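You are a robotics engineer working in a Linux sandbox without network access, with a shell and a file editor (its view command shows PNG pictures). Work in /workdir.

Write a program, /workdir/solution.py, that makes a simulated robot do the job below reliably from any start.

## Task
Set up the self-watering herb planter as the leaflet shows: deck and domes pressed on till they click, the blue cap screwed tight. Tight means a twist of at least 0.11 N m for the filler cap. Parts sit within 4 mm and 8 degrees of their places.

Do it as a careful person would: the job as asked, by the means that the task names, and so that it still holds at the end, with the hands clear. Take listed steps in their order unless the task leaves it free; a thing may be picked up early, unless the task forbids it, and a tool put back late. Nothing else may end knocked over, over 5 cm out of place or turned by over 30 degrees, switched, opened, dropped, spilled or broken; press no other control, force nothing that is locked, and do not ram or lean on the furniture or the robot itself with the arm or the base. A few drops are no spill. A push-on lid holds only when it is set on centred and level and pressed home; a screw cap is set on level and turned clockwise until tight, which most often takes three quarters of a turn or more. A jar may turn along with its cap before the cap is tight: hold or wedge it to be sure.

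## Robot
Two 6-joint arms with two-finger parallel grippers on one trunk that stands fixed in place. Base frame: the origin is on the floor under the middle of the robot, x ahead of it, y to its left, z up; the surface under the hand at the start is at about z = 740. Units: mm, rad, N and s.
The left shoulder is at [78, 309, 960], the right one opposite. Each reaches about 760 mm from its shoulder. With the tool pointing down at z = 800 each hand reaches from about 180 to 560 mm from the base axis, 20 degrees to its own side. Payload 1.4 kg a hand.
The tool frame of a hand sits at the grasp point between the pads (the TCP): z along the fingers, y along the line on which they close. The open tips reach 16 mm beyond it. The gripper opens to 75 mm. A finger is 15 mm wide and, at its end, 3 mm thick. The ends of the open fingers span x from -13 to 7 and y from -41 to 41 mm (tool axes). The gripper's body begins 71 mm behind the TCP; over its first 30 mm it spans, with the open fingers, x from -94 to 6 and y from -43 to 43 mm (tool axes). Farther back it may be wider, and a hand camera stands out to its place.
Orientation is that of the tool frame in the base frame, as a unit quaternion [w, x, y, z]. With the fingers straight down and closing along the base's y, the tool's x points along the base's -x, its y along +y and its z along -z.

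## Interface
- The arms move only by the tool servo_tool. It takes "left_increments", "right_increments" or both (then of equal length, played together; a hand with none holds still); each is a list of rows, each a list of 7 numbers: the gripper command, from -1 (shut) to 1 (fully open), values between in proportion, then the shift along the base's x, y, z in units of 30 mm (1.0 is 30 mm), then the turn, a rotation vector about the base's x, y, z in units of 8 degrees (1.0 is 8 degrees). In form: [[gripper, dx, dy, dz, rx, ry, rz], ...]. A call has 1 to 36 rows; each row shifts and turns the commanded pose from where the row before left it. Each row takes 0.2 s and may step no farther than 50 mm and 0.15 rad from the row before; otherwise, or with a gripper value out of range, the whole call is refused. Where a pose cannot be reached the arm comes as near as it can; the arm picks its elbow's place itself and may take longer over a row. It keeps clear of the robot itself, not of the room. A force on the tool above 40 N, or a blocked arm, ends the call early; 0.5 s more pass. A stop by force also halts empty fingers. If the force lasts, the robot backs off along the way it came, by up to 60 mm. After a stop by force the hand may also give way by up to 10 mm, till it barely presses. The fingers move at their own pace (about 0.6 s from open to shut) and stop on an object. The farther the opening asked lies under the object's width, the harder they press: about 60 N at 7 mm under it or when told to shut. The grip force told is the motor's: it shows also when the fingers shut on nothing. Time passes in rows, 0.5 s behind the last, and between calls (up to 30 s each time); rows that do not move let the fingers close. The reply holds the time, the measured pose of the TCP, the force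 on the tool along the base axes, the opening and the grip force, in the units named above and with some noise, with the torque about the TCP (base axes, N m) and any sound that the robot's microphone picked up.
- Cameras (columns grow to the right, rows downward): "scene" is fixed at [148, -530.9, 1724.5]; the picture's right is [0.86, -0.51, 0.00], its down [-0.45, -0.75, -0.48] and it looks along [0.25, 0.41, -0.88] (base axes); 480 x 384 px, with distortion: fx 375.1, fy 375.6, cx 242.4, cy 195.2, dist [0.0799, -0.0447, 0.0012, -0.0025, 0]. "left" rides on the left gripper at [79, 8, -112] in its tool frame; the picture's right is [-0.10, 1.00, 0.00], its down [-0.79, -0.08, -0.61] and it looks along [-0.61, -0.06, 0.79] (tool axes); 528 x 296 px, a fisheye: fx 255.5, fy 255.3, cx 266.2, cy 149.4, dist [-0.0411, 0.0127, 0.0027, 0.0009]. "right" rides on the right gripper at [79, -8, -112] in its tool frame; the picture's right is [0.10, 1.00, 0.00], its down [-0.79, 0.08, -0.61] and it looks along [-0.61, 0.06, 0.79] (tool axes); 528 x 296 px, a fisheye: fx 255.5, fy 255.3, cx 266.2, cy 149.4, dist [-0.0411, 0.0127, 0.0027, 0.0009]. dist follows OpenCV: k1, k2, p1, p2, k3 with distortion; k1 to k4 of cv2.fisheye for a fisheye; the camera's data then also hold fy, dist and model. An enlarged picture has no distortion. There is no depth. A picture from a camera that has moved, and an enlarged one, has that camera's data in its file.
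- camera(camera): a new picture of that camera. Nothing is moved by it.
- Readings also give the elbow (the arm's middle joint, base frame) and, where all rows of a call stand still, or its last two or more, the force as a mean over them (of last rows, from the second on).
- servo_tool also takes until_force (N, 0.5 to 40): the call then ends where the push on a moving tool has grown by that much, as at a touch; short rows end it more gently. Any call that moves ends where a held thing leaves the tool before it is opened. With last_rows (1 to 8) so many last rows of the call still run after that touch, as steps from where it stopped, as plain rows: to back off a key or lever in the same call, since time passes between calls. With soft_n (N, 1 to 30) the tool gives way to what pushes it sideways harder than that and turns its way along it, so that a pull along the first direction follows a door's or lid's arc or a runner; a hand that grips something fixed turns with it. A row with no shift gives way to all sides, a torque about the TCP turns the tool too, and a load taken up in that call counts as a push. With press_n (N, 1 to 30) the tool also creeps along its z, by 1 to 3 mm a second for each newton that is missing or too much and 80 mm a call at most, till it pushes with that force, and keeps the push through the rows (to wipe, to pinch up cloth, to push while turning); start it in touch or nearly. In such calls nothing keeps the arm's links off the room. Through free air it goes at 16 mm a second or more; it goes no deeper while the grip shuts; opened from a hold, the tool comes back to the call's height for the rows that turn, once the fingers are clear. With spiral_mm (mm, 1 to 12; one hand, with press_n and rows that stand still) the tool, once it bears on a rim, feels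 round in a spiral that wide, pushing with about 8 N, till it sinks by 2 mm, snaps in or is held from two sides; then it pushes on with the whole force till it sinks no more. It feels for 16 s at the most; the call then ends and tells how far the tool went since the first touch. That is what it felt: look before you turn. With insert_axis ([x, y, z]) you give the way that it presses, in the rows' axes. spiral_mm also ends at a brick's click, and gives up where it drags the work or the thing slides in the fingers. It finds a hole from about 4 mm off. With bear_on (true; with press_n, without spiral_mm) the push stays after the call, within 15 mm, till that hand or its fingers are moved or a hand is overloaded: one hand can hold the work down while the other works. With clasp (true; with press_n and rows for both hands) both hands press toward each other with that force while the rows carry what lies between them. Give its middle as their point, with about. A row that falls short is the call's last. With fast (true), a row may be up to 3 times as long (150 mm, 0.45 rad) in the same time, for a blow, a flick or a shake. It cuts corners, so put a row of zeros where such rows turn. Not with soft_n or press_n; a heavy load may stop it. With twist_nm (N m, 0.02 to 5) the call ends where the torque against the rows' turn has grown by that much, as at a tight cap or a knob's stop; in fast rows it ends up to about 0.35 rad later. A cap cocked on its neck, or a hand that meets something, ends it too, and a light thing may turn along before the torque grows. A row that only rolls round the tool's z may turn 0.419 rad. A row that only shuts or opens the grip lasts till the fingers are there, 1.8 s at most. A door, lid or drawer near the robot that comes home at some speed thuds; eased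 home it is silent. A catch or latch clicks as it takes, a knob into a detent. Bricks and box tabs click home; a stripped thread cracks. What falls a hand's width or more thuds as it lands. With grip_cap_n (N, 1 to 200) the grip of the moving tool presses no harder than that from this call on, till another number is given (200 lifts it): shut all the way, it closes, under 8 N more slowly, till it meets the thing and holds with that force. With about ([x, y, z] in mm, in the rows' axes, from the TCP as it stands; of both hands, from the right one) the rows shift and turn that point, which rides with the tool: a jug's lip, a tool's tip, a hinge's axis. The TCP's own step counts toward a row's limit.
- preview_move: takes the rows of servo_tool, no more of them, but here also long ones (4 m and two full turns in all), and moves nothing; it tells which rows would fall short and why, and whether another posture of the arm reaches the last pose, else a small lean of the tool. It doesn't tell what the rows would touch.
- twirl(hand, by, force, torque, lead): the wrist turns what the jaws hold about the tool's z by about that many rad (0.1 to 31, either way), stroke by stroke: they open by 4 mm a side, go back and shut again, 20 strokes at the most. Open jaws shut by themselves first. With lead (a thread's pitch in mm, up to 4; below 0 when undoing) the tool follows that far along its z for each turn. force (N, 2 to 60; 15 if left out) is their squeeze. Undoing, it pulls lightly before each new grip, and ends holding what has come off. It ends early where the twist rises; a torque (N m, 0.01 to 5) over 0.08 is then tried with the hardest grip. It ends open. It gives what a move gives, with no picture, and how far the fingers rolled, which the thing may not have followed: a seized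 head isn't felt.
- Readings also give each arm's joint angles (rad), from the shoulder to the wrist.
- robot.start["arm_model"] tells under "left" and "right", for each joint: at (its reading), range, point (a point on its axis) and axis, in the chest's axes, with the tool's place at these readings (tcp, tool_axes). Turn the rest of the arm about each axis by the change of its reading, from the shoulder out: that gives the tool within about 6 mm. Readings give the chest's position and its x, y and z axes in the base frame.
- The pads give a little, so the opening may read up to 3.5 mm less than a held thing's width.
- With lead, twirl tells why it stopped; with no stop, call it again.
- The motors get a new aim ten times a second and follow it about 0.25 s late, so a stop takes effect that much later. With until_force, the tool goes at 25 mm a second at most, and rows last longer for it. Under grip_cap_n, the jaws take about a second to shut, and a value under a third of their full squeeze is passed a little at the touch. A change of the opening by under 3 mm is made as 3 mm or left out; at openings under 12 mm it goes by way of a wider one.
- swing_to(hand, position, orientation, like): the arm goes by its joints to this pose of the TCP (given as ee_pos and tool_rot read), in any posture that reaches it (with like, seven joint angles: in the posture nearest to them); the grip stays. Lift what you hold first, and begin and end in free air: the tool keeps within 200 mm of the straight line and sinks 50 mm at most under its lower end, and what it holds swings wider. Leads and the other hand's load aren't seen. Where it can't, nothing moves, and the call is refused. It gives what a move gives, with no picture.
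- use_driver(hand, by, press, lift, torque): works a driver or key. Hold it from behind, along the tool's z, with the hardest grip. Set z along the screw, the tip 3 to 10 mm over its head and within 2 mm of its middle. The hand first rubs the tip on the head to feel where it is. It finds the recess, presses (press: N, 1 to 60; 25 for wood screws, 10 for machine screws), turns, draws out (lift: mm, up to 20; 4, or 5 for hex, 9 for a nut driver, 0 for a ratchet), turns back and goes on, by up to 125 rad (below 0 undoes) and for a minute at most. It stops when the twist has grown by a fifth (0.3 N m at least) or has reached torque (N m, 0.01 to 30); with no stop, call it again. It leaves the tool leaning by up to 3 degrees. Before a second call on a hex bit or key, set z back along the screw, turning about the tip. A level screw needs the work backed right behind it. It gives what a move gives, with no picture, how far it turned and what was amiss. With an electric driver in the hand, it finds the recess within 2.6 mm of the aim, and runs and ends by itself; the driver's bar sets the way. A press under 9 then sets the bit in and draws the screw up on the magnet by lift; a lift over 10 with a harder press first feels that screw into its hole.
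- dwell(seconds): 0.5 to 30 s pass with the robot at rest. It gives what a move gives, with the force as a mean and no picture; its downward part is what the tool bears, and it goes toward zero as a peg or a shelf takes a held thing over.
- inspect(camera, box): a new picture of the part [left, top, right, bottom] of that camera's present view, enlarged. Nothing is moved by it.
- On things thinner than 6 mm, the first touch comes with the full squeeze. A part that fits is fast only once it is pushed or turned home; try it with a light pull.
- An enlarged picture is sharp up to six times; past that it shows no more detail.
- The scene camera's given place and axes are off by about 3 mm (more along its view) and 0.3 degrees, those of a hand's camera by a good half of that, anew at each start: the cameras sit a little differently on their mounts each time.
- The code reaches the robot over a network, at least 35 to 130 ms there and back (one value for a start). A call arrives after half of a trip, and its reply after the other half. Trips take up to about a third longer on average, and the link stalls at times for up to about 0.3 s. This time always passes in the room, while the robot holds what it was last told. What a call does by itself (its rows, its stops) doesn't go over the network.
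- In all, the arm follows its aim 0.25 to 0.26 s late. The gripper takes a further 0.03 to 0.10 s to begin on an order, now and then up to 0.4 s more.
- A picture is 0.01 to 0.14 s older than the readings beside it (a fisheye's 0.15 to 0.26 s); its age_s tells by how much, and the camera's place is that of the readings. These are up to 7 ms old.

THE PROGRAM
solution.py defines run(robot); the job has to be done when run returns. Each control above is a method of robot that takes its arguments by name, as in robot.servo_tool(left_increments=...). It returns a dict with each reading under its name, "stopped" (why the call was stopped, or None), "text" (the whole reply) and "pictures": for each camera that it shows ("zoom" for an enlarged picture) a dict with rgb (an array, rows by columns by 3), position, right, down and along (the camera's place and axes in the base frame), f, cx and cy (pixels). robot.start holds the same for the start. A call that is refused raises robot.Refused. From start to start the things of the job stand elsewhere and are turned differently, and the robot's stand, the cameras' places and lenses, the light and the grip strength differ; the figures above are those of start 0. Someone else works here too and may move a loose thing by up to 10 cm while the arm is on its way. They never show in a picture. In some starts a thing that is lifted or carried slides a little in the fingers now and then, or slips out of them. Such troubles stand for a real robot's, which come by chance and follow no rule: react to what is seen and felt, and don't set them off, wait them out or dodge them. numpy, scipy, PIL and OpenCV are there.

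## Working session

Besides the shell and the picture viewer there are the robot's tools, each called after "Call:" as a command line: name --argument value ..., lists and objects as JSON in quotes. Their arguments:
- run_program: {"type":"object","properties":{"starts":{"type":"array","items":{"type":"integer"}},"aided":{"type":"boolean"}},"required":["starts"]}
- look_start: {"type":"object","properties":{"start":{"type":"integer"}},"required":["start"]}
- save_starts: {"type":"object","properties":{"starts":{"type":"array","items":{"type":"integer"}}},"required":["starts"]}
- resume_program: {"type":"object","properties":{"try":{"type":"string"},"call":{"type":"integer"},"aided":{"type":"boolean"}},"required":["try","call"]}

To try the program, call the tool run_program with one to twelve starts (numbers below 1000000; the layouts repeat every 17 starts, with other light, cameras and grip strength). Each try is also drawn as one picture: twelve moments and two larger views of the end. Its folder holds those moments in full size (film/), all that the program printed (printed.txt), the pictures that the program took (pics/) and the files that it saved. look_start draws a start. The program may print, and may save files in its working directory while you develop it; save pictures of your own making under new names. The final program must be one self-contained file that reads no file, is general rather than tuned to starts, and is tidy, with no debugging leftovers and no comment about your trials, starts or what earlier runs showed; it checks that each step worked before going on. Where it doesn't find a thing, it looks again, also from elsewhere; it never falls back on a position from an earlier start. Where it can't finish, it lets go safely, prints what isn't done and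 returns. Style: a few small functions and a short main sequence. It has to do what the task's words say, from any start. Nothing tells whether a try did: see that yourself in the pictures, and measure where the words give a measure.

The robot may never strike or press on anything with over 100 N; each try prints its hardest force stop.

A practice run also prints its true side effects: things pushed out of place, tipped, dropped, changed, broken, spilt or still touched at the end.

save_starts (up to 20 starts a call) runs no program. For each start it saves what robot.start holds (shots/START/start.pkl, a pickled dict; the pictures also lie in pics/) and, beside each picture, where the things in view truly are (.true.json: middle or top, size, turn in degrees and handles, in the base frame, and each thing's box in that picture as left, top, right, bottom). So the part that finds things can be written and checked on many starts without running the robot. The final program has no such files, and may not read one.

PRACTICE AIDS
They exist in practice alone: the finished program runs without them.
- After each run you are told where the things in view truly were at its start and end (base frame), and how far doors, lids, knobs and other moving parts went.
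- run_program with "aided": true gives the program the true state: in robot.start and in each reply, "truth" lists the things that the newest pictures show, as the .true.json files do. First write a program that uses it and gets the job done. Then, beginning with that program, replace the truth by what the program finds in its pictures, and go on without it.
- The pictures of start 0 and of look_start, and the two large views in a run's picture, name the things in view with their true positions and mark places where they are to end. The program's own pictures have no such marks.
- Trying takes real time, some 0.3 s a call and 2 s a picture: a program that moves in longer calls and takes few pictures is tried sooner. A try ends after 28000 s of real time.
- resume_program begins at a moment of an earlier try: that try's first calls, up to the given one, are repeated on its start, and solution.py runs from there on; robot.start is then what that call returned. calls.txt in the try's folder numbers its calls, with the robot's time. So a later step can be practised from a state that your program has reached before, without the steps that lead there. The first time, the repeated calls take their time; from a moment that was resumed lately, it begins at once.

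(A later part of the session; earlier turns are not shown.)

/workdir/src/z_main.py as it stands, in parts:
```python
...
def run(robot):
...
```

```bash
cd /workdir && cat > dev/an.py <<'E'
# anomalies only; usage: an.py run starts...
import sys,subprocess,re
for s in sys.argv[2:]:
    L=subprocess.run(['python','/workdir/dev/lg.py',sys.argv[1],s],capture_output=True,text=True).stdout.split('\n'); print('---',s); st=[]
    for l in L:
        if l.startswith('   '):
            m=re.match(r'\s+(-?\d+) (\w+).*?(?:miss \[.* (\S+?) *\])? cap (\S+)',l); st.append(f"{m[1]}{'' if m[2]=='True' else '!'}/{m[3] and round(float(m[3]))}/{m[4]}"+''.join(re.findall(r' [<{].*?[>}]',l))); continue
        if st: print('  strokes',' '.join(st)); st=[]
        l=l.replace(' <heard: snap>',' SNAP').replace('stopped in row','row').replace('(hand): the ','')
        l=re.sub(r' ~\d+cu\.\d+(?= S)','',l)
        if l.startswith('press') and l.count(' b')==1 and '<' not in l and 'SNAP' in l and '{' not in l: continue
        if l.count(' I(')>1 or l.count(' a(')>2 or any(x in l for x in('{','<','U#','press','screw')) or (l and ' L#' not in l):
            l=re.sub(r' ~\d+\w\w\.\d+ ~(\d+\w\w\.\d+) \{held not seen\}',r' ?\1',l)
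            print(l if len(l)<330 else l[:230]+' … '+l[-95:])
    if st: print('  strokes',' '.join(st))
E
python dev/an.py 016 34 36 37 38 40
```

```text
--- 34
wick@308,-328,740 R28 w10 >542,-6,749 c1.79 a(-1,-1,-1) g8.9 ~25wi.54 h#26(-4,1,-2,-1,-13,1) {TROUBLE set_wicks the right arm does not reach}
--- 36
wick@480,-256,740 R35 w10 >532,29,746 c2.1 a(2,1,0) g8.9 h#4(-2,0,0,0,-1,0) ?5wi.50 O(1,-1,19,0) I(1,0,5,0) D(0,0,-2,1) L#7(2,-1,-1,0)
deck@372,171,740 L20 w70 >545,130,800 c1.39 a(3,0,1) g69.6 h#48(1,0,0,0,-1,0) O(1,3,27,1) N(2,1,10,0) I(3,0,4,1) S(2,0,4,1) O(3,-1,5,1) I(2,0,3,1) S(2,0,4,1) O(2,-1,5,1) I(2,-2,2,1) S(1,-2,3,1) L#56(-1,0,0,1)
cup@480,488,740 L28 w40 >532,30,784 c1.78 ~60cu.03 a(1,0,2) g0.0
cup@478,489,740 L28 w40 >532,30,784 c1.78 ~61cu.00 {moved cup [477.6 488.8 740.3] [526.3 563.5 737.5]}
pellet@632,576,740 L47 w32 >538,169,799 c2.6 a(-1,2,-2) g30.7 h#106(1,1,-4,0,-1,0) O(1,1,31,1) I(0,0,18,1) D(-1,1,-3,1) L#109(5,0,-1,0) {TROUBLE set_domes no way to bring the dome to its place}
screw@524,240,818 L20 a(1,0,-1) g33.8
  strokes 100/2/7.0 100/3/6.3 100/5/5.0 100/9/4.7 100/10/2.8 100/6/2.9 100/10/2.3 98/37/1.4 98/36/0.7 <stopped in row 26 (hand): the held thing the too> 90!/None/0.3 {TROUBLE set_cap the cap would not get tight}
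--- 37
float@428,-240,740 L47 w6 >556,128,747 c2.17 a(-5,-1,1) a(-2,2,-3) a(0,1,0) g4.8 h#30(0,0,0,0,0,0) O(2,2,29,0) I(2,0,15,1) D(1,0,-3,1) L#33(2,1,0,0)
deck@362,48,740 L-15 w8 >362,48,740 c4.19 a(0,-4,-1) g7.7 {way -11.3} h#42(1,0,0,0,1,0) D(-1,1,1,1) L#43(-2,2,1,0)
deck@362,48,740 L20 w70 >520,21,800 c1.99 a(1,0,-1) g69.6 h#47(2,0,0,0,0,0) O(1,0,26,1) N(4,3,10,1) I(2,-1,5,1) S(3,0,6,1) O(2,-2,8,1) I(4,-3,5,2) S(3,-3,6,2) O(3,4,10,1) I(-3,4,8,1) S(-4,1,8,1) O(3,2,11,1) I(0,0,8,0) S(-1,-1,9,0) O(2,1,12,0) I(-5,2,2,1) S(-5,2,2,1) L#59(-10,-1,-1,1)
deck@531,20,799 L20 w70 >520,20,800 c1.51 a(7,3,0) a(2,2,1) g69.6 h#64(0,-1,1,1,0,0) O(-3,-3,28,0) N(2,4,12,1) I(3,-1,4,1) S(3,-1,5,1) O(3,-2,9,1) I(3,1,4,1) S(3,2,6,1) O(0,-2,11,0) I(2,-4,7,1) S(3,-4,8,1) O(3,7,13,0) I(-2,6,9,2)  … (2,-2,9,0) I(2,-1,6,0) S(2,-1,7,0) O(0,-2,12,0) I(0,-1,8,0) S(-1,0,9,0) {NOT IN} L#82(-4,1,3,3)
press@0,0,70 L20 T(1,0,-6) b20 T(5,0,-6) b26 T(0,0,-7) <row 6 arm was blocked (ha> b32
deck@526,22,803 L20 w70 >526,22,803 c1.58 a(4,2,1) g69.6 h#89(-2,0,0,0,-2,0) O(1,0,28,1) N(1,-3,11,0) I(2,0,4,1) S(2,0,5,1) O(2,-3,8,1) I(5,-1,5,1) S(4,0,6,2) O(3,-3,7,0) I(2,-1,3,0) S(1,0,3,1) O(4,-1,8,0) I(1,-1,2,0) S(1,0,3,1) L#99(0,4,0,1)
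mint@560,-288,748 R47 w36 >570,58,811 c3.11 a(4,1,-1) g35.0 h#199(-1,0,-1,1,2,0) O(0,-2,14,0) I(-1,2,5,1) D(-1,1,-3,1) ?202mi.00 S(0,0,0,1) L#204(4,0,1,0)
basil@568,-356,748 R28 w36 >557,-81,810 c1.54 a(3,-1,1) g35.0 h#219(-2,0,2,0,-3,0) O(3,1,21,1) I(2,4,13,1) S(2,2,12,2) O(0,2,18,1) I(-2,2,13,0) S(-3,1,13,0) O(1,-1,18,0) I(1,5,12,1) S(0,4,13,1) O(4,1,22,1) I(0,0,13,1) S(-1,-1,13,1 …  O(1,1,21,0) I(0,3,13,0) S(-1,3,14,1) {NOT IN} <heard: thud> ~252ba.09 ~252ba.17 U#252(0,0,0,0)
screw@506,132,819 L20 a(-1,1,-1) g34.1
  strokes 100/7/8.6 100/4/6.4 100/7/5.5 99/12/4.9 100/10/4.1 100/11/3.1 100/11/2.7 <stopped in row 32 (hand): the held thing the too> 98!/None/1.8 99/22/1.4 <stopped in row 12 (hand): the torque grew by the> 27!/None/1.6 {TROUBLE set_cap the cap would not get tight}
--- 38
wick@368,-136,740 R20 w10 >507,-65,746 c1.49 a(-2,2,0) g9.2 h#4(-2,0,-2,1,0,0) O(1,-1,20,0) I(0,3,13,1) O(-1,2,20,0) I(-3,3,14,2) O(0,-1,20,0) I(1,4,14,1) O(-1,-1,20,0) I(1,0,7,0) D(0,0,-1,0) L#13(1,2,-1,0)
wick@544,-376,740 R35 w10 >517,73,747 c2.32 a(0,4,-1) g9.2 h#26(-1,1,-2,0,0,0) ?27wi.30 O(0,-6,17,0) I(2,0,5,2) D(1,0,-2,2) L#29(2,0,0,0)
deck@288,40,740 L0 w8 >313,80,740 c15.18 a(-2,-3,0) g7.8 {way -2.0} h#41(1,0,0,0,1,0) D(-1,2,1,0) L#42(-2,0,1,0)
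deck@313,80,740 L10 w70 >524,34,800 c14.07 a(2,-1,1) g69.6 h#46(-1,0,0,-1,-1,0) O(2,2,24,1) N(1,0,5,1) I(1,1,3,1) S(0,1,4,1) O(1,-5,6,0) I(1,-6,5,1) S(1,-5,6,1) O(2,4,15,0) I(1,-1,4,1) S(1,0,5,1) O(2,1,8,0) I(5,2,5,1) S(4,1,6,1) O … ) O(-2,-6,9,1) I(0,-1,3,1) S(0,2,4,1) O(0,0,13,1) I(2,1,4,0) S(2,2,5,1) {NOT IN} L#64(-2,0,1,1)
cup@512,-64,784 R20 w40 >506,-66,784 c1.98 a(-1,0,-1) g38.9 h#78(-1,1,-1,0,0,-1) O(0,2,32,0) I(2,-1,24,1) O(-1,-2,33,0) I(-1,0,20,1) D(-2,0,0,1) L#83(2,0,0,1)
pellet@424,656,740 L20 w32 >521,76,799 c1.92 ~118pe.44 ~118pe.44 ~118pe.27 {lost pellet [424. 656. 740.]}
pellet@452,668,740 L28 w32 >521,76,799 c1.95 ~119pe.20 ~119pe.49 ~119pe.46 {lost pellet [452. 668. 740.]}
pellet@292,520,740 L20 w32 >521,76,799 c1.92 a(-2,2,-1) g30.3 h#124(1,0,-2,1,0,0) O(2,9,33,1) I(-1,0,25,3) O(2,-4,34,0) I(-1,0,18,2) D(0,1,-2,1) L#129(2,0,-2,0)
--- 40
wick@316,-184,740 L28 w10 >570,161,746 c1.65 a(0,0,-1) g9.0 h#4(-1,0,-1,0,0,0) O(-2,-2,18,0) I(-2,0,12,0) O(-1,0,20,0) I(-2,0,13,0) O(0,1,20,1) I(1,0,6,1) D(0,0,-2,1) L#11(2,0,-1,0)
wick@424,-244,740 L47 w10 >565,92,748 c2.47 a(1,-6,2) a(2,3,1) g8.7 h#17(-1,1,1,0,-1,0) ?18wi.35 O(1,1,21,1) I(4,0,10,1) ?20wi.05 O(0,1,21,0) I(2,0,13,1) ?22wi.10 O(-2,1,18,0) I(4,2,11,1) ?24wi.30 O(5,-4,24,1) I(3,-4,13,1) ?26wi.15 O(0,1,19,0) I(3,1,5,1) D(3,1,-2,1) L#28(2,-2,0,0)
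wick@584,-400,740 R35 w10 >564,24,748 c1.96 a(0,4,-1) g8.7 h#33(-2,0,-2,0,0,0) O(0,-5,21,0) I(1,-1,11,1) O(-2,0,18,0) I(0,0,8,0) D(-1,0,-2,0) L#38(2,1,0,0)
deck@380,86,740 L20 w20.8 >557,60,800 c1.3 a(2,0,0) g20.7 {way -3.8} h#55(-1,0,0,0,0,0) O(-2,-2,26,1) N(0,0,11,1) I(4,2,6,0) S(5,3,7,1) O(-1,-3,11,0) I(-5,0,4,1) S(-4,0,4,2) O(-1,1,11,1) I(-2,3,4,2) S(0,4,4,1) O(-2,1,6,1) I(-2,1,4 … ,-1,12,1) I(0,-1,4,1) S(0,-1,5,0) O(-2,1,11,0) I(-1,-1,3,1) S(0,-2,4,1) {NOT IN} L#73(1,-1,0,1)
press@41,9,118 L35 T(1,0,-5) b16 T(1,0,-5) SNAP b21
basil@572,-312,748 R35 w36 >513,22,811 c3.12 a(-1,1,0) g35.1 h#169(-2,0,0,0,-1,0) ~170ba.59 O(5,1,16,13) I(-1,1,10,15) D(0,0,7,14) S(2,0,10,14) O(-2,1,17,0) I(-5,-1,3,1) D(-5,-1,-4,1) S(-5,1,-1,1) ~178ba.19 ~178ba.28 U#178(0,0,0,0)
basil@512,22,810 L28 w36 >518,161,810 c1.42 ~179ba.33 {lost basil [511.8  21.5 810.2]} {TROUBLE set_markers gone}
```

```bash
cd /workdir && python dev/an.py 016 43 44 48 49
```

```text
--- 43
float@416,-200,740 R10 w6 >492,-163,749 c1.1 a(2,0,-1) g4.8 h#28(-1,0,-2,0,-1,0) O(4,1,28,2) I(-4,1,19,1) O(-1,0,27,0) I(-4,1,19,1) O(-1,-2,23,0) I(2,2,17,1) D(0,1,-5,1) L#35(1,4,-1,0)
basil@520,-464,748 R35 w36 >480,48,810 c1.64 a(5,-3,1) a(2,-1,1) g35.0 h#148(0,1,2,0,0,0) O(1,0,20,1) I(1,4,13,1) S(2,4,13,3) O(0,1,20,1) I(-2,1,13,2) S(-2,2,13,3) O(-2,-1,19,3) I(1,4,13,3) S(0,6,13,3) O(3,0,22,1) I(-2,1,12,1) S(-2,0,13,1) O(2,1,21,1) I(4,0,8,1) D(4,-1,-2,1) S(4,1,0,0) L#169(0,3,0,0)
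thyme@536,-328,748 R20 w36 >478,-24,810 c1.33 a(2,1,0) g35.2 h#174(-3,0,0,0,-4,0) O(2,-2,18,0) I(0,1,14,1) S(0,0,15,1) O(3,2,22,1) I(-3,1,16,1) S(-5,0,16,1) O(3,2,20,1) I(1,4,15,0) S(1,3,16,0) O(3,0,19,0) I(3,0,14,0) S(1,0,15,1) O(2,3,22,1) I(3,2,7,1) D(2,0,3,1) S(1,1,4,2) L#195(4,3,0,2)
mint@528,-396,748 R20 w36 >478,-93,810 c1.19 a(5,-1,3) g35.2 h#200(0,2,2,-1,-3,1) O(4,-1,23,1) I(0,0,14,1) S(-1,0,15,1) O(2,2,21,1) I(-3,1,15,0) S(-4,1,16,1) O(3,0,20,1) I(2,4,15,2) S(1,4,15,2) O(3,2,23,1) I(2,1,8,1) D(0,1,1,1) S(1,0,3,1) L#217(3,2,-1,2)
cap@628,-404,740 R28 w35 >543,-164,818 c2.36 a(3,-8,1) a(3,1,1) g34.0 h#223(-1,0,3,0,-1,0) O(3,-1,14,1) I(-1,0,4,1) S(0,1,5,3) O(1,-2,13,0) I(-3,0,5,1) S(-2,0,6,1) O(-3,-1,7,0) I(0,2,5,1) S(0,3,6,1) O(1,-2,9,0) I(0,-1,-1,1) S(1,1,0,0) L#240(4,2,-1,1)
screw@543,-165,819 R28 a(4,4,0) a(0,4,3) g0.0
  strokes 80/7/6.9 80/5/8.0 80/8/7.5 80/5/6.8 80/-1/6.6 80/2/7.2 80/4/7.2 80/-1/6.7 80/2/7.4 80/3/5.9 {TROUBLE set_cap the right arm does not reach}
--- 44
wick@580,-216,740 R41 w10 >531,139,746 c2.64 a(2,1,-2) g9.0 h#4(-1,0,-2,0,-1,0) O(-1,1,15,0) I(2,1,10,0) O(1,-1,20,0) I(1,-1,9,0) D(2,-1,-3,0) L#9(1,1,0,1)
deck@366,104,740 L20 w20.8 >519,39,799 c1.25 a(-1,-2,0) g20.7 h#42(-1,0,0,0,0,0) O(-2,0,26,1) N(-1,2,12,0) I(0,0,6,0) S(0,0,6,1) O(-1,1,11,0) I(-1,-2,4,1) S(0,-2,4,1) O(0,4,6,0) I(0,5,5,0) S(1,5,5,0) O(-3,0,10,0) I(1,-7,4,1) S(0,- … 1,10,3) O(-2,0,14,1) I(-7,0,4,2) S(-6,0,4,3) O(-3,2,11,0) I(0,0,2,0) S(0,-1,3,1) L#58(1,-3,0,0)
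cup@488,276,740 L20 w40 >530,139,784 c1.56 a(3,3,-1) g38.7 h#64(-1,-1,0,1,0,0) O(4,1,35,1) I(1,-1,24,1) O(1,-1,33,0) I(0,0,24,1) O(0,0,33,1) I(0,4,28,1) O(0,-3,31,1) I(0,-1,20,2) D(0,0,-1,2) L#73(2,-2,0,1)
pellet@628,88,740 L35 w32 >530,139,798 c3.44 ~92pe.00 a(-1,0,0) g30.3 h#94(-2,0,-1,0,0,0) O(0,-1,32,1) I(0,0,17,1) D(-1,0,-8,1) L#97(1,2,-2,0) {TROUBLE set_pellets no way to bring the pellet to its place}
press@-29,9,118 L20 T(1,0,-5) b16 T(0,0,-5) SNAP b21
press@40,9,118 L28 T(2,0,-6) b16 T(1,0,-6) SNAP b21
basil@508,-312,748 R28 w36 >476,1,810 c2.79 a(3,2,-1) g35.1 h#144(-2,0,0,0,-2,0) O(3,2,20,1) I(0,4,13,0) S(1,2,14,0) O(-3,-1,14,1) I(-2,2,12,1) S(-2,2,14,0) O(1,-1,17,0) I(0,6,13,1) S(0,5,14,1) O(2,2,22,1) I(0,-2,14,1) S(-1,-2,14, … S(-9,-6,2,3) O(-2,2,19,0) I(-2,2,14,0) S(-3,3,15,0) {NOT IN} ~177ba.31 ~177ba.34 U#177(0,0,0,0)
basil@475,0,810 L28 w36 >479,140,811 c1.39 ~178ba.42 ~178ba.00 {lost basil [475.   -0.2 809.6]} {TROUBLE set_markers gone}
--- 48
wick@280,-136,740 R28 w10 >553,-46,748 c1.68 a(-4,-2,-1) g8.7 h#13(0,1,-1,0,0,0) O(-4,4,17,1) I(3,0,10,1) D(2,0,7,0) O(1,-3,19,1) I(2,-1,10,1) D(2,-1,-3,1) L#18(2,-1,-1,0)
deck@373,-48,740 R20 w20.8 >547,-76,800 c1.39 a(2,1,1) g20.7 h#38(0,0,0,1,0,0) O(-3,1,28,1) N(0,1,12,0) I(0,3,5,1) S(0,5,5,1) O(-4,-3,10,0) I(-2,2,3,1) S(0,1,3,1) L#44(2,0,0,1)
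press@40,8,118 R28 T(2,-1,-4) b16 T(0,-1,-5) SNAP b21
basil@516,-456,748 R28 w36 >492,15,810 c1.43 a(3,-2,-1) g35.2 h#145(-1,0,0,0,-3,0) O(3,-2,19,1) I(2,3,13,2) S(2,2,14,2) O(3,2,19,1) I(-5,1,5,1) D(-8,-1,-1,2) S(-7,1,1,2) O(3,1,27,2) I(0,4,14,1) S(-1,3,15,1) O(3,0,18,1) I(2,2,14,0) … (2,1,15,1) S(0,1,16,1) O(2,2,26,1) I(0,2,15,0) S(-2,0,16,0) {NOT IN} ~178ba.35 L#178(10,2,5,17)
basil@502,19,816 L47 w36 >492,16,810 c2.24 a(1,-1,-1) g35.2 h#183(6,0,-9,-2,15,-3) O(0,0,23,0) I(3,-2,14,0) S(2,-3,15,2) O(2,2,22,1) I(-4,2,5,1) D(-6,3,1,1) S(-5,2,2,2) L#192(-4,0,2,0)
screw@586,-186,819 R41 a(3,2,1) g34.3
  strokes 60/12/6.6 60/4/6.7 60/10/6.1 60/5/5.6 60/6/5.6 60/9/5.1 60/4/3.8 60/8/4.3 60/2/3.7 60/3/3.3 {TROUBLE set_cap the cap would not get tight}
--- 49
deck@351,3,740 R10 w20.8 >494,-78,799 c1.4 a(1,1,-1) g20.7 h#40(1,0,-1,0,0,0) O(0,2,29,1) N(0,-1,10,0) I(1,5,4,2) S(0,6,4,2) O(-1,-1,5,1) I(-5,2,4,2) S(-6,0,4,2) O(1,0,11,0) I(-2,2,6,2) S(-3,2,7,2) O(-1,0,8,0) I(0,0,1,1) S(0,-1,1,1) L#50(0,0,0,0)
cup@324,388,740 L41 w40 >503,-116,783 c2.25 a(0,1,2) g38.9 <row 1 held thing the tool> {DROPPED}
cup@364,376,740 L41 w40 >503,-116,783 c2.25 ~71cu.58 ~72cu.22 ~73cu.16 a(-3,1,2) g38.5 ?74cu.23 h#75(5,0,1,0,1,0) ?76cu.25 O(0,1,32,1) I(1,-1,22,1) <row 9 held thing the tool> D(21,0,18,4) ?78cu.27 O(1,-2,35,0) I(-4,0,24,2) ?80cu. … ,1) D(10,-1,10,2) ?90cu.22 O(-1,-4,33,0) I(-2,-1,24,1) {NOT IN} ~92cu.26 ~92cu.17 U#92(0,0,0,0)
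```

```bash
cd /workdir; ls; wc -l src/*.py dev/*.py; cat build.sh; cat src/a_base.py src/b_shapes.py
```

```text
all.png
build.sh
dev
m.png
mont.py
pics
res.sh
runs
shots
solution.py
src
start0
    81 src/a_base.py
   157 src/b_shapes.py
   233 src/c_vision.py
   245 src/d_arm.py
   130 src/e_find.py
    73 src/f_parts.py
   216 src/g_plan.py
   149 src/h_bench.py
   299 src/i_handle.py
    78 src/z_main.py
    15 dev/an.py
    14 dev/dbg.py
    76 dev/geo.py
    26 dev/kin0.py
    27 dev/lg.py
    34 dev/off.py
    41 dev/p10.py
    20 dev/p11.py
    17 dev/p12.py
    39 dev/p13.py
    49 dev/p8.py
    18 dev/p9.py
    27 dev/pbase.py
     9 dev/sh.py
    11 dev/sh2.py
    50 dev/sim.py
    66 dev/trace.py
    25 dev/x0.py
    18 dev/x1.py
    13 dev/x2.py
  2256 total
#!/bin/sh
# usage: build.sh [probe]   (dev build)
cd /workdir; if [ -n "$1" ]; then cat src/[a-y]*.py dev/trace.py dev/$1.py > solution.py; else cat src/*.py dev/trace.py > solution.py; fi; python -c "import solution"
"""Sets up the self-watering herb planter in the order of its leaflet.

The scene camera tells roughly where the parts are. Every grasp and every fit is then steered by the
hand's own camera, by matching outlines of the parts' known shapes, since the arms' readings are off.
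Poses are 4 x 4 matrices; a part's origin is the middle of its underside. Units: mm, rad, N.
"""
import re
from functools import cache, cached_property

import cv2
import numpy as np
from scipy.optimize import least_squares
from scipy.spatial import ConvexHull
from scipy.spatial.transform import Rotation

TABLE = 740.0
UP = np.array([0.0, 0.0, 1.0])
HANDS = ("left", "right")
norm, inv, rad = np.linalg.norm, np.linalg.inv, np.radians


class Trouble(Exception):
    """A step did not work out."""


class Dropped(Trouble):
    """A part is no longer in the hand."""


# ---------------------------------------------------------------- poses

def turn(vector):
    return cv2.Rodrigues(np.asarray(vector, float))[0]


def turn_vector(matrix):
    return Rotation.from_matrix(matrix).as_rotvec()


def pose(position=(0, 0, 0), axes=None, yaw=0.0):
    result = np.eye(4)
    result[:3, :3] = turn(UP * yaw) if axes is None else axes
    result[:3, 3] = position
    return result


def nudge(six):
    return pose(six[:3], turn(six[3:]))


def apply(frame, points):
    return np.asarray(points, float) @ frame[:3, :3].T + frame[:3, 3]


def gap(a, b):
    """Shift and turn, in the outer axes, that lead from pose a to pose b."""
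    return np.r_[b[:3, 3] - a[:3, 3], turn_vector(b[:3, :3] @ a[:3, :3].T)]


def raised(frame, height):
    return pose(UP * height) @ frame


def yaw_of(frame):
    return np.arctan2(frame[1, 0], frame[0, 0])


def lean(a, b):
    """Angle between the z axes of two poses."""
    return np.arccos(np.clip(a[:3, 2] @ b[:3, 2], -1, 1))


def wrap(angle):
    return (angle + np.pi) % (2 * np.pi) - np.pi


def tool_pose(position, heading, tilt):
    """Fingers that point down, lean toward the heading by tilt, and close on a level line."""
    return pose(position, turn(UP * heading) @ turn([0, -tilt, 0]) @ np.diag([-1.0, 1, -1]))


# ---------------------------------------------------------------- shapes

class Solid:
    """A convex piece of a part."""

    def __init__(self, points, colour=None):
        hull = ConvexHull(points)
        self.colour, self.points = colour, hull.points[hull.vertices]
        self.planes = np.unique(hull.equations.round(5), axis=0)
        edges = [(np.delete(face, k), i, j) for i, face in enumerate(hull.simplices)
                 for k, j in enumerate(hull.neighbors[i])
                 if i < j and hull.equations[i, :3] @ hull.equations[j, :3] < 0.99999]
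        self.ends = hull.points[np.array([edge[0] for edge in edges])]
        self.sides = hull.equations[np.array([edge[1:] for edge in edges])]
        self.middle = (self.points.min(0) + self.points.max(0)) / 2
        self.radius = norm(self.points - self.middle, axis=1).max()

    def outline(self, eye, spacing):
        """Points, tangents and outward directions along the outline seen from eye."""
        facing = self.sides @ np.r_[eye, 1] > 0
        chosen = facing[:, 0] != facing[:, 1]
        start, run = self.ends[chosen, 0], self.ends[chosen, 1] - self.ends[chosen, 0]
        length = norm(run, axis=1)
        total = np.r_[0, np.cumsum(length)]
        along = np.arange(spacing / 2, total[-1], spacing)
        k = np.searchsorted(total, along) - 1
        points = start[k] + run[k] * ((along - total[k]) / length[k])[:, None]
        return points, run[k] / length[k, None], self.sides[chosen][k, :, :3].sum(1)

    def hides(self, eye, points, margin=0.0, reach=1.0):
        """Which rays from eye meet the piece before they have gone reach times the way to the points."""
        rays = points - eye
        near = norm(np.cross(self.middle - eye, rays), axis=1) < (self.radius + abs(margin) * 2) * norm(rays, axis=1)
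        rate = rays[near] @ self.planes[:, :3].T
        rate[np.abs(rate) < 1e-9] = 1e-9
        cut = (margin - self.planes @ np.r_[eye, 1]) / rate
        enter = np.where(rate < 0, cut, 0).max(1, initial=0)
        near[near] = enter < np.where(rate > 0, cut, reach).min(1, initial=reach)
        return near


def circle(x, y, z, radius, count=48):
    angle = np.arange(count) * 2 * np.pi / count
    return np.c_[x + radius * np.cos(angle), y + radius * np.sin(angle), np.full(count, z)]


def lathe(profile, colour=None, x=0.0, y=0.0):
    return Solid(np.vstack([circle(x, y, z, radius) for z, radius in profile]), colour)


def block(xs, ys, zs, colour=None):
    return Solid([(x, y, z) for x in xs for y in ys for z in zs], colour)


def slab(profile, colour):
    """The planter's rounded oblong, drawn in by an inset at each height."""
    return Solid(np.vstack([circle(x * 144, y * 54, z, 6 - inset, 16) for z, inset in profile
                            for x in (-1, 1) for y in (-1, 1)]), colour)


def rim(points, colour, dark_inside=True, half=0):
    """A level edge within a part, anticlockwise, with a darker side: a hole or a socket's top.

    Of a hole, half picks what is near the eye (1) or far from it (-1)."""
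    following = np.roll(points, -1, axis=0)
    tangents = (following - points) / norm(following - points, axis=1)[:, None]
    return (points + following) / 2, tangents, np.cross(tangents, UP) * (-1 if dark_inside else 1), colour, half


def oblong(x, y, z, a, b, count=3):
    corners = np.array([(x - a, y - b, z), (x + a, y - b, z), (x + a, y + b, z), (x - a, y + b, z)])
    return np.vstack([np.linspace(corners[k], corners[(k + 1) % 4], count * (2 - k % 2), endpoint=False)
                      for k in range(4)])


class Shape:
    """Solids give the outline; rims lie within it and may be hidden by the walls; covers hide other things."""

    def __init__(self, solids, rims=(), walls=(), covers=None, round_=True):
        self.solids, self.rims, self.walls, self.round = list(solids), list(rims), list(walls), round_
        self.covers = covers or self.solids
        self.points = np.vstack([solid.points for solid in self.solids])
        self.height = self.points[:, 2].max()
        self.radius = norm(self.points[:, :2], axis=1).max()


CUP_X, CUP_Y, SLOT_Y = (-100.0, -30.0, 40.0), 8.0, -44.0
FLOAT_XY, NECK_XY, FIN_XY = (110.0, -28.0), (110.0, 22.0), (5.0, 50.0)
FLOOR, RIM, DECK_TOP = 6.0, 65.0, 12.0
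DECK_Z = RIM - 7.0
TOP = DECK_Z + DECK_TOP


def trough_body():
    return slab([(0, 5.9), (0.8, 3), (3, 0.8), (6, 0), (RIM - 1.5, 0), (RIM - 0.4, 0.4), (RIM, 1.5)], "trough")


def trough_shape():
    sockets = [(x, CUP_Y, FLOOR + 14, 5.25, 9.5) for x in CUP_X] + [(*FLOAT_XY, FLOOR + 22, 9.6, 14)]
    rims = [rim(circle(x, y, z - 1.5, inner, 24), "trough") for x, y, z, inner, _ in sockets]
    rims += [rim(circle(x, y, z, outer, 32), "trough", False) for x, y, z, _, outer in sockets]
    rims += [rim(oblong(0, 0, RIM - 0.5, 147.4, 57.4, 16), "trough", half=1)]
    walls = [block((-150, 150), (s * 57, s * 60), (0, RIM - 1)) for s in (-1, 1)]
    walls += [block((s * 147, s * 150), (-60, 60), (0, RIM - 1)) for s in (-1, 1)]
    covers = walls + [lathe([(0, outer), (z, outer)], None, x, y) for x, y, z, _, outer in sockets]
    return Shape([trough_body()], rims, walls, covers, round_=False)


def deck_shape(z=0.0, more=()):
    top = z + DECK_TOP
    fin = Solid([(FIN_XY[0] + x * (35 - a), FIN_XY[1] + y * (4 - b), top + h) for x in (-1, 1) for y in (-1, 1)
                 for h, a, b in ((0, 0, 1), (0, 1, 0), (21, 0, 1), (21, 1, 0), (22, 1, 1))], "deck")
    fittings = [fin, lathe([(top, 13), (top + 12, 13)], "deck", *NECK_XY)]
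    fittings += [block((x - 10.4, x + 10.4), (SLOT_Y - 6.9, SLOT_Y + 6.9), (top, top + 14), "deck") for x in CUP_X]
    rims = [rim(oblong(x, SLOT_Y, top + 12.7, 6.4, 2.9), "deck") for x in CUP_X]
    rims += [rim(circle(*NECK_XY, top + 12, 8.9, 24), "deck")]
    rims += [rim(circle(x, CUP_Y, top - 1.5 + 1.3 * half, 20.5, 40), "deck", half=half) for x in CUP_X for half in (1, -1)]
    return Shape([slab([(top - 3, 0), (top, 0)], "deck"), *fittings, *more], rims, [fin], round_=False)


def marker_shape(colour):
    stem = Solid([(x * (6 - c), y * (2.5 - c), z) for x in (-1, 1) for y in (-1, 1)
                  for z, c in ((0, 0.8), (0.8, 0), (25, 0))], colour)
    return Shape([block((-18, 18), (-2.5, 2.5), (24, 44), colour), stem], round_=False)


MARKERS = ("basil", "thyme", "mint")
SHAPES = {
    "trough": trough_shape(),
    "deck": deck_shape(),
    "planter": deck_shape(DECK_Z, [trough_body()]),
    "rack": Shape([block((-11, 11), (-8, 8), (0, 22), "wood")]),
    "wick": Shape([lathe([(0, 4.2), (0.8, 5), (39.2, 5), (40, 4.2)], "wick")]),
    "float": Shape([lathe([(0, 8), (1, 9), (16, 9), (17, 8)], "float"),
                    lathe([(16, 3), (81.3, 3), (82, 2.3)], "float")]),
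    "cup": Shape([lathe([(0, 17.1), (2.4, 19.1), (29, 19.1)], "cup"), lathe([(27.9, 25), (31, 25)], "cup"),
                  lathe([(30, 19.9), (41.2, 19.9), (43, 18.9)], "cup")]),
    "pellet": Shape([lathe([(0, 13.7), (2.3, 16), (46.7, 16)], "pellet")]),
    "dome": Shape([lathe([(0, 24), (34.8, 24), (41.4, 20.9), (45, 14.7)], "dome")]),
    "cap": Shape([lathe([(0, 17.6), (16, 17.6), (17, 16.6)], "cap")]),
    **{name: marker_shape(name) for name in MARKERS},
}

# Cross sections of a finger: place along the tool's z, its back edge in x, its thickness.
FINGER = ((16, -7, 3), (0, -19, 6), (-14, -31, 11), (-30, -48, 22), (-42, -70, 31), (-62, -94, 32))
FINGER_PIECES = [Solid([(x, y, z) for z, back, thick in pair for x in (6.5, back) for y in (0, thick)])
                 for pair in zip(FINGER, FINGER[1:])]
PALM = block((-94, 6), (-46, 46), (-105, -60))


def gripper_pieces(tool, opening):
    """The solids of a gripper, each with its pose."""
    mirror = np.diag([1.0, -1, 1, 1])
    return [(PALM, tool)] + [(piece, tool @ side @ pose((0, opening / 2, 0)))
                             for side in (np.eye(4), mirror) for piece in FINGER_PIECES]
```

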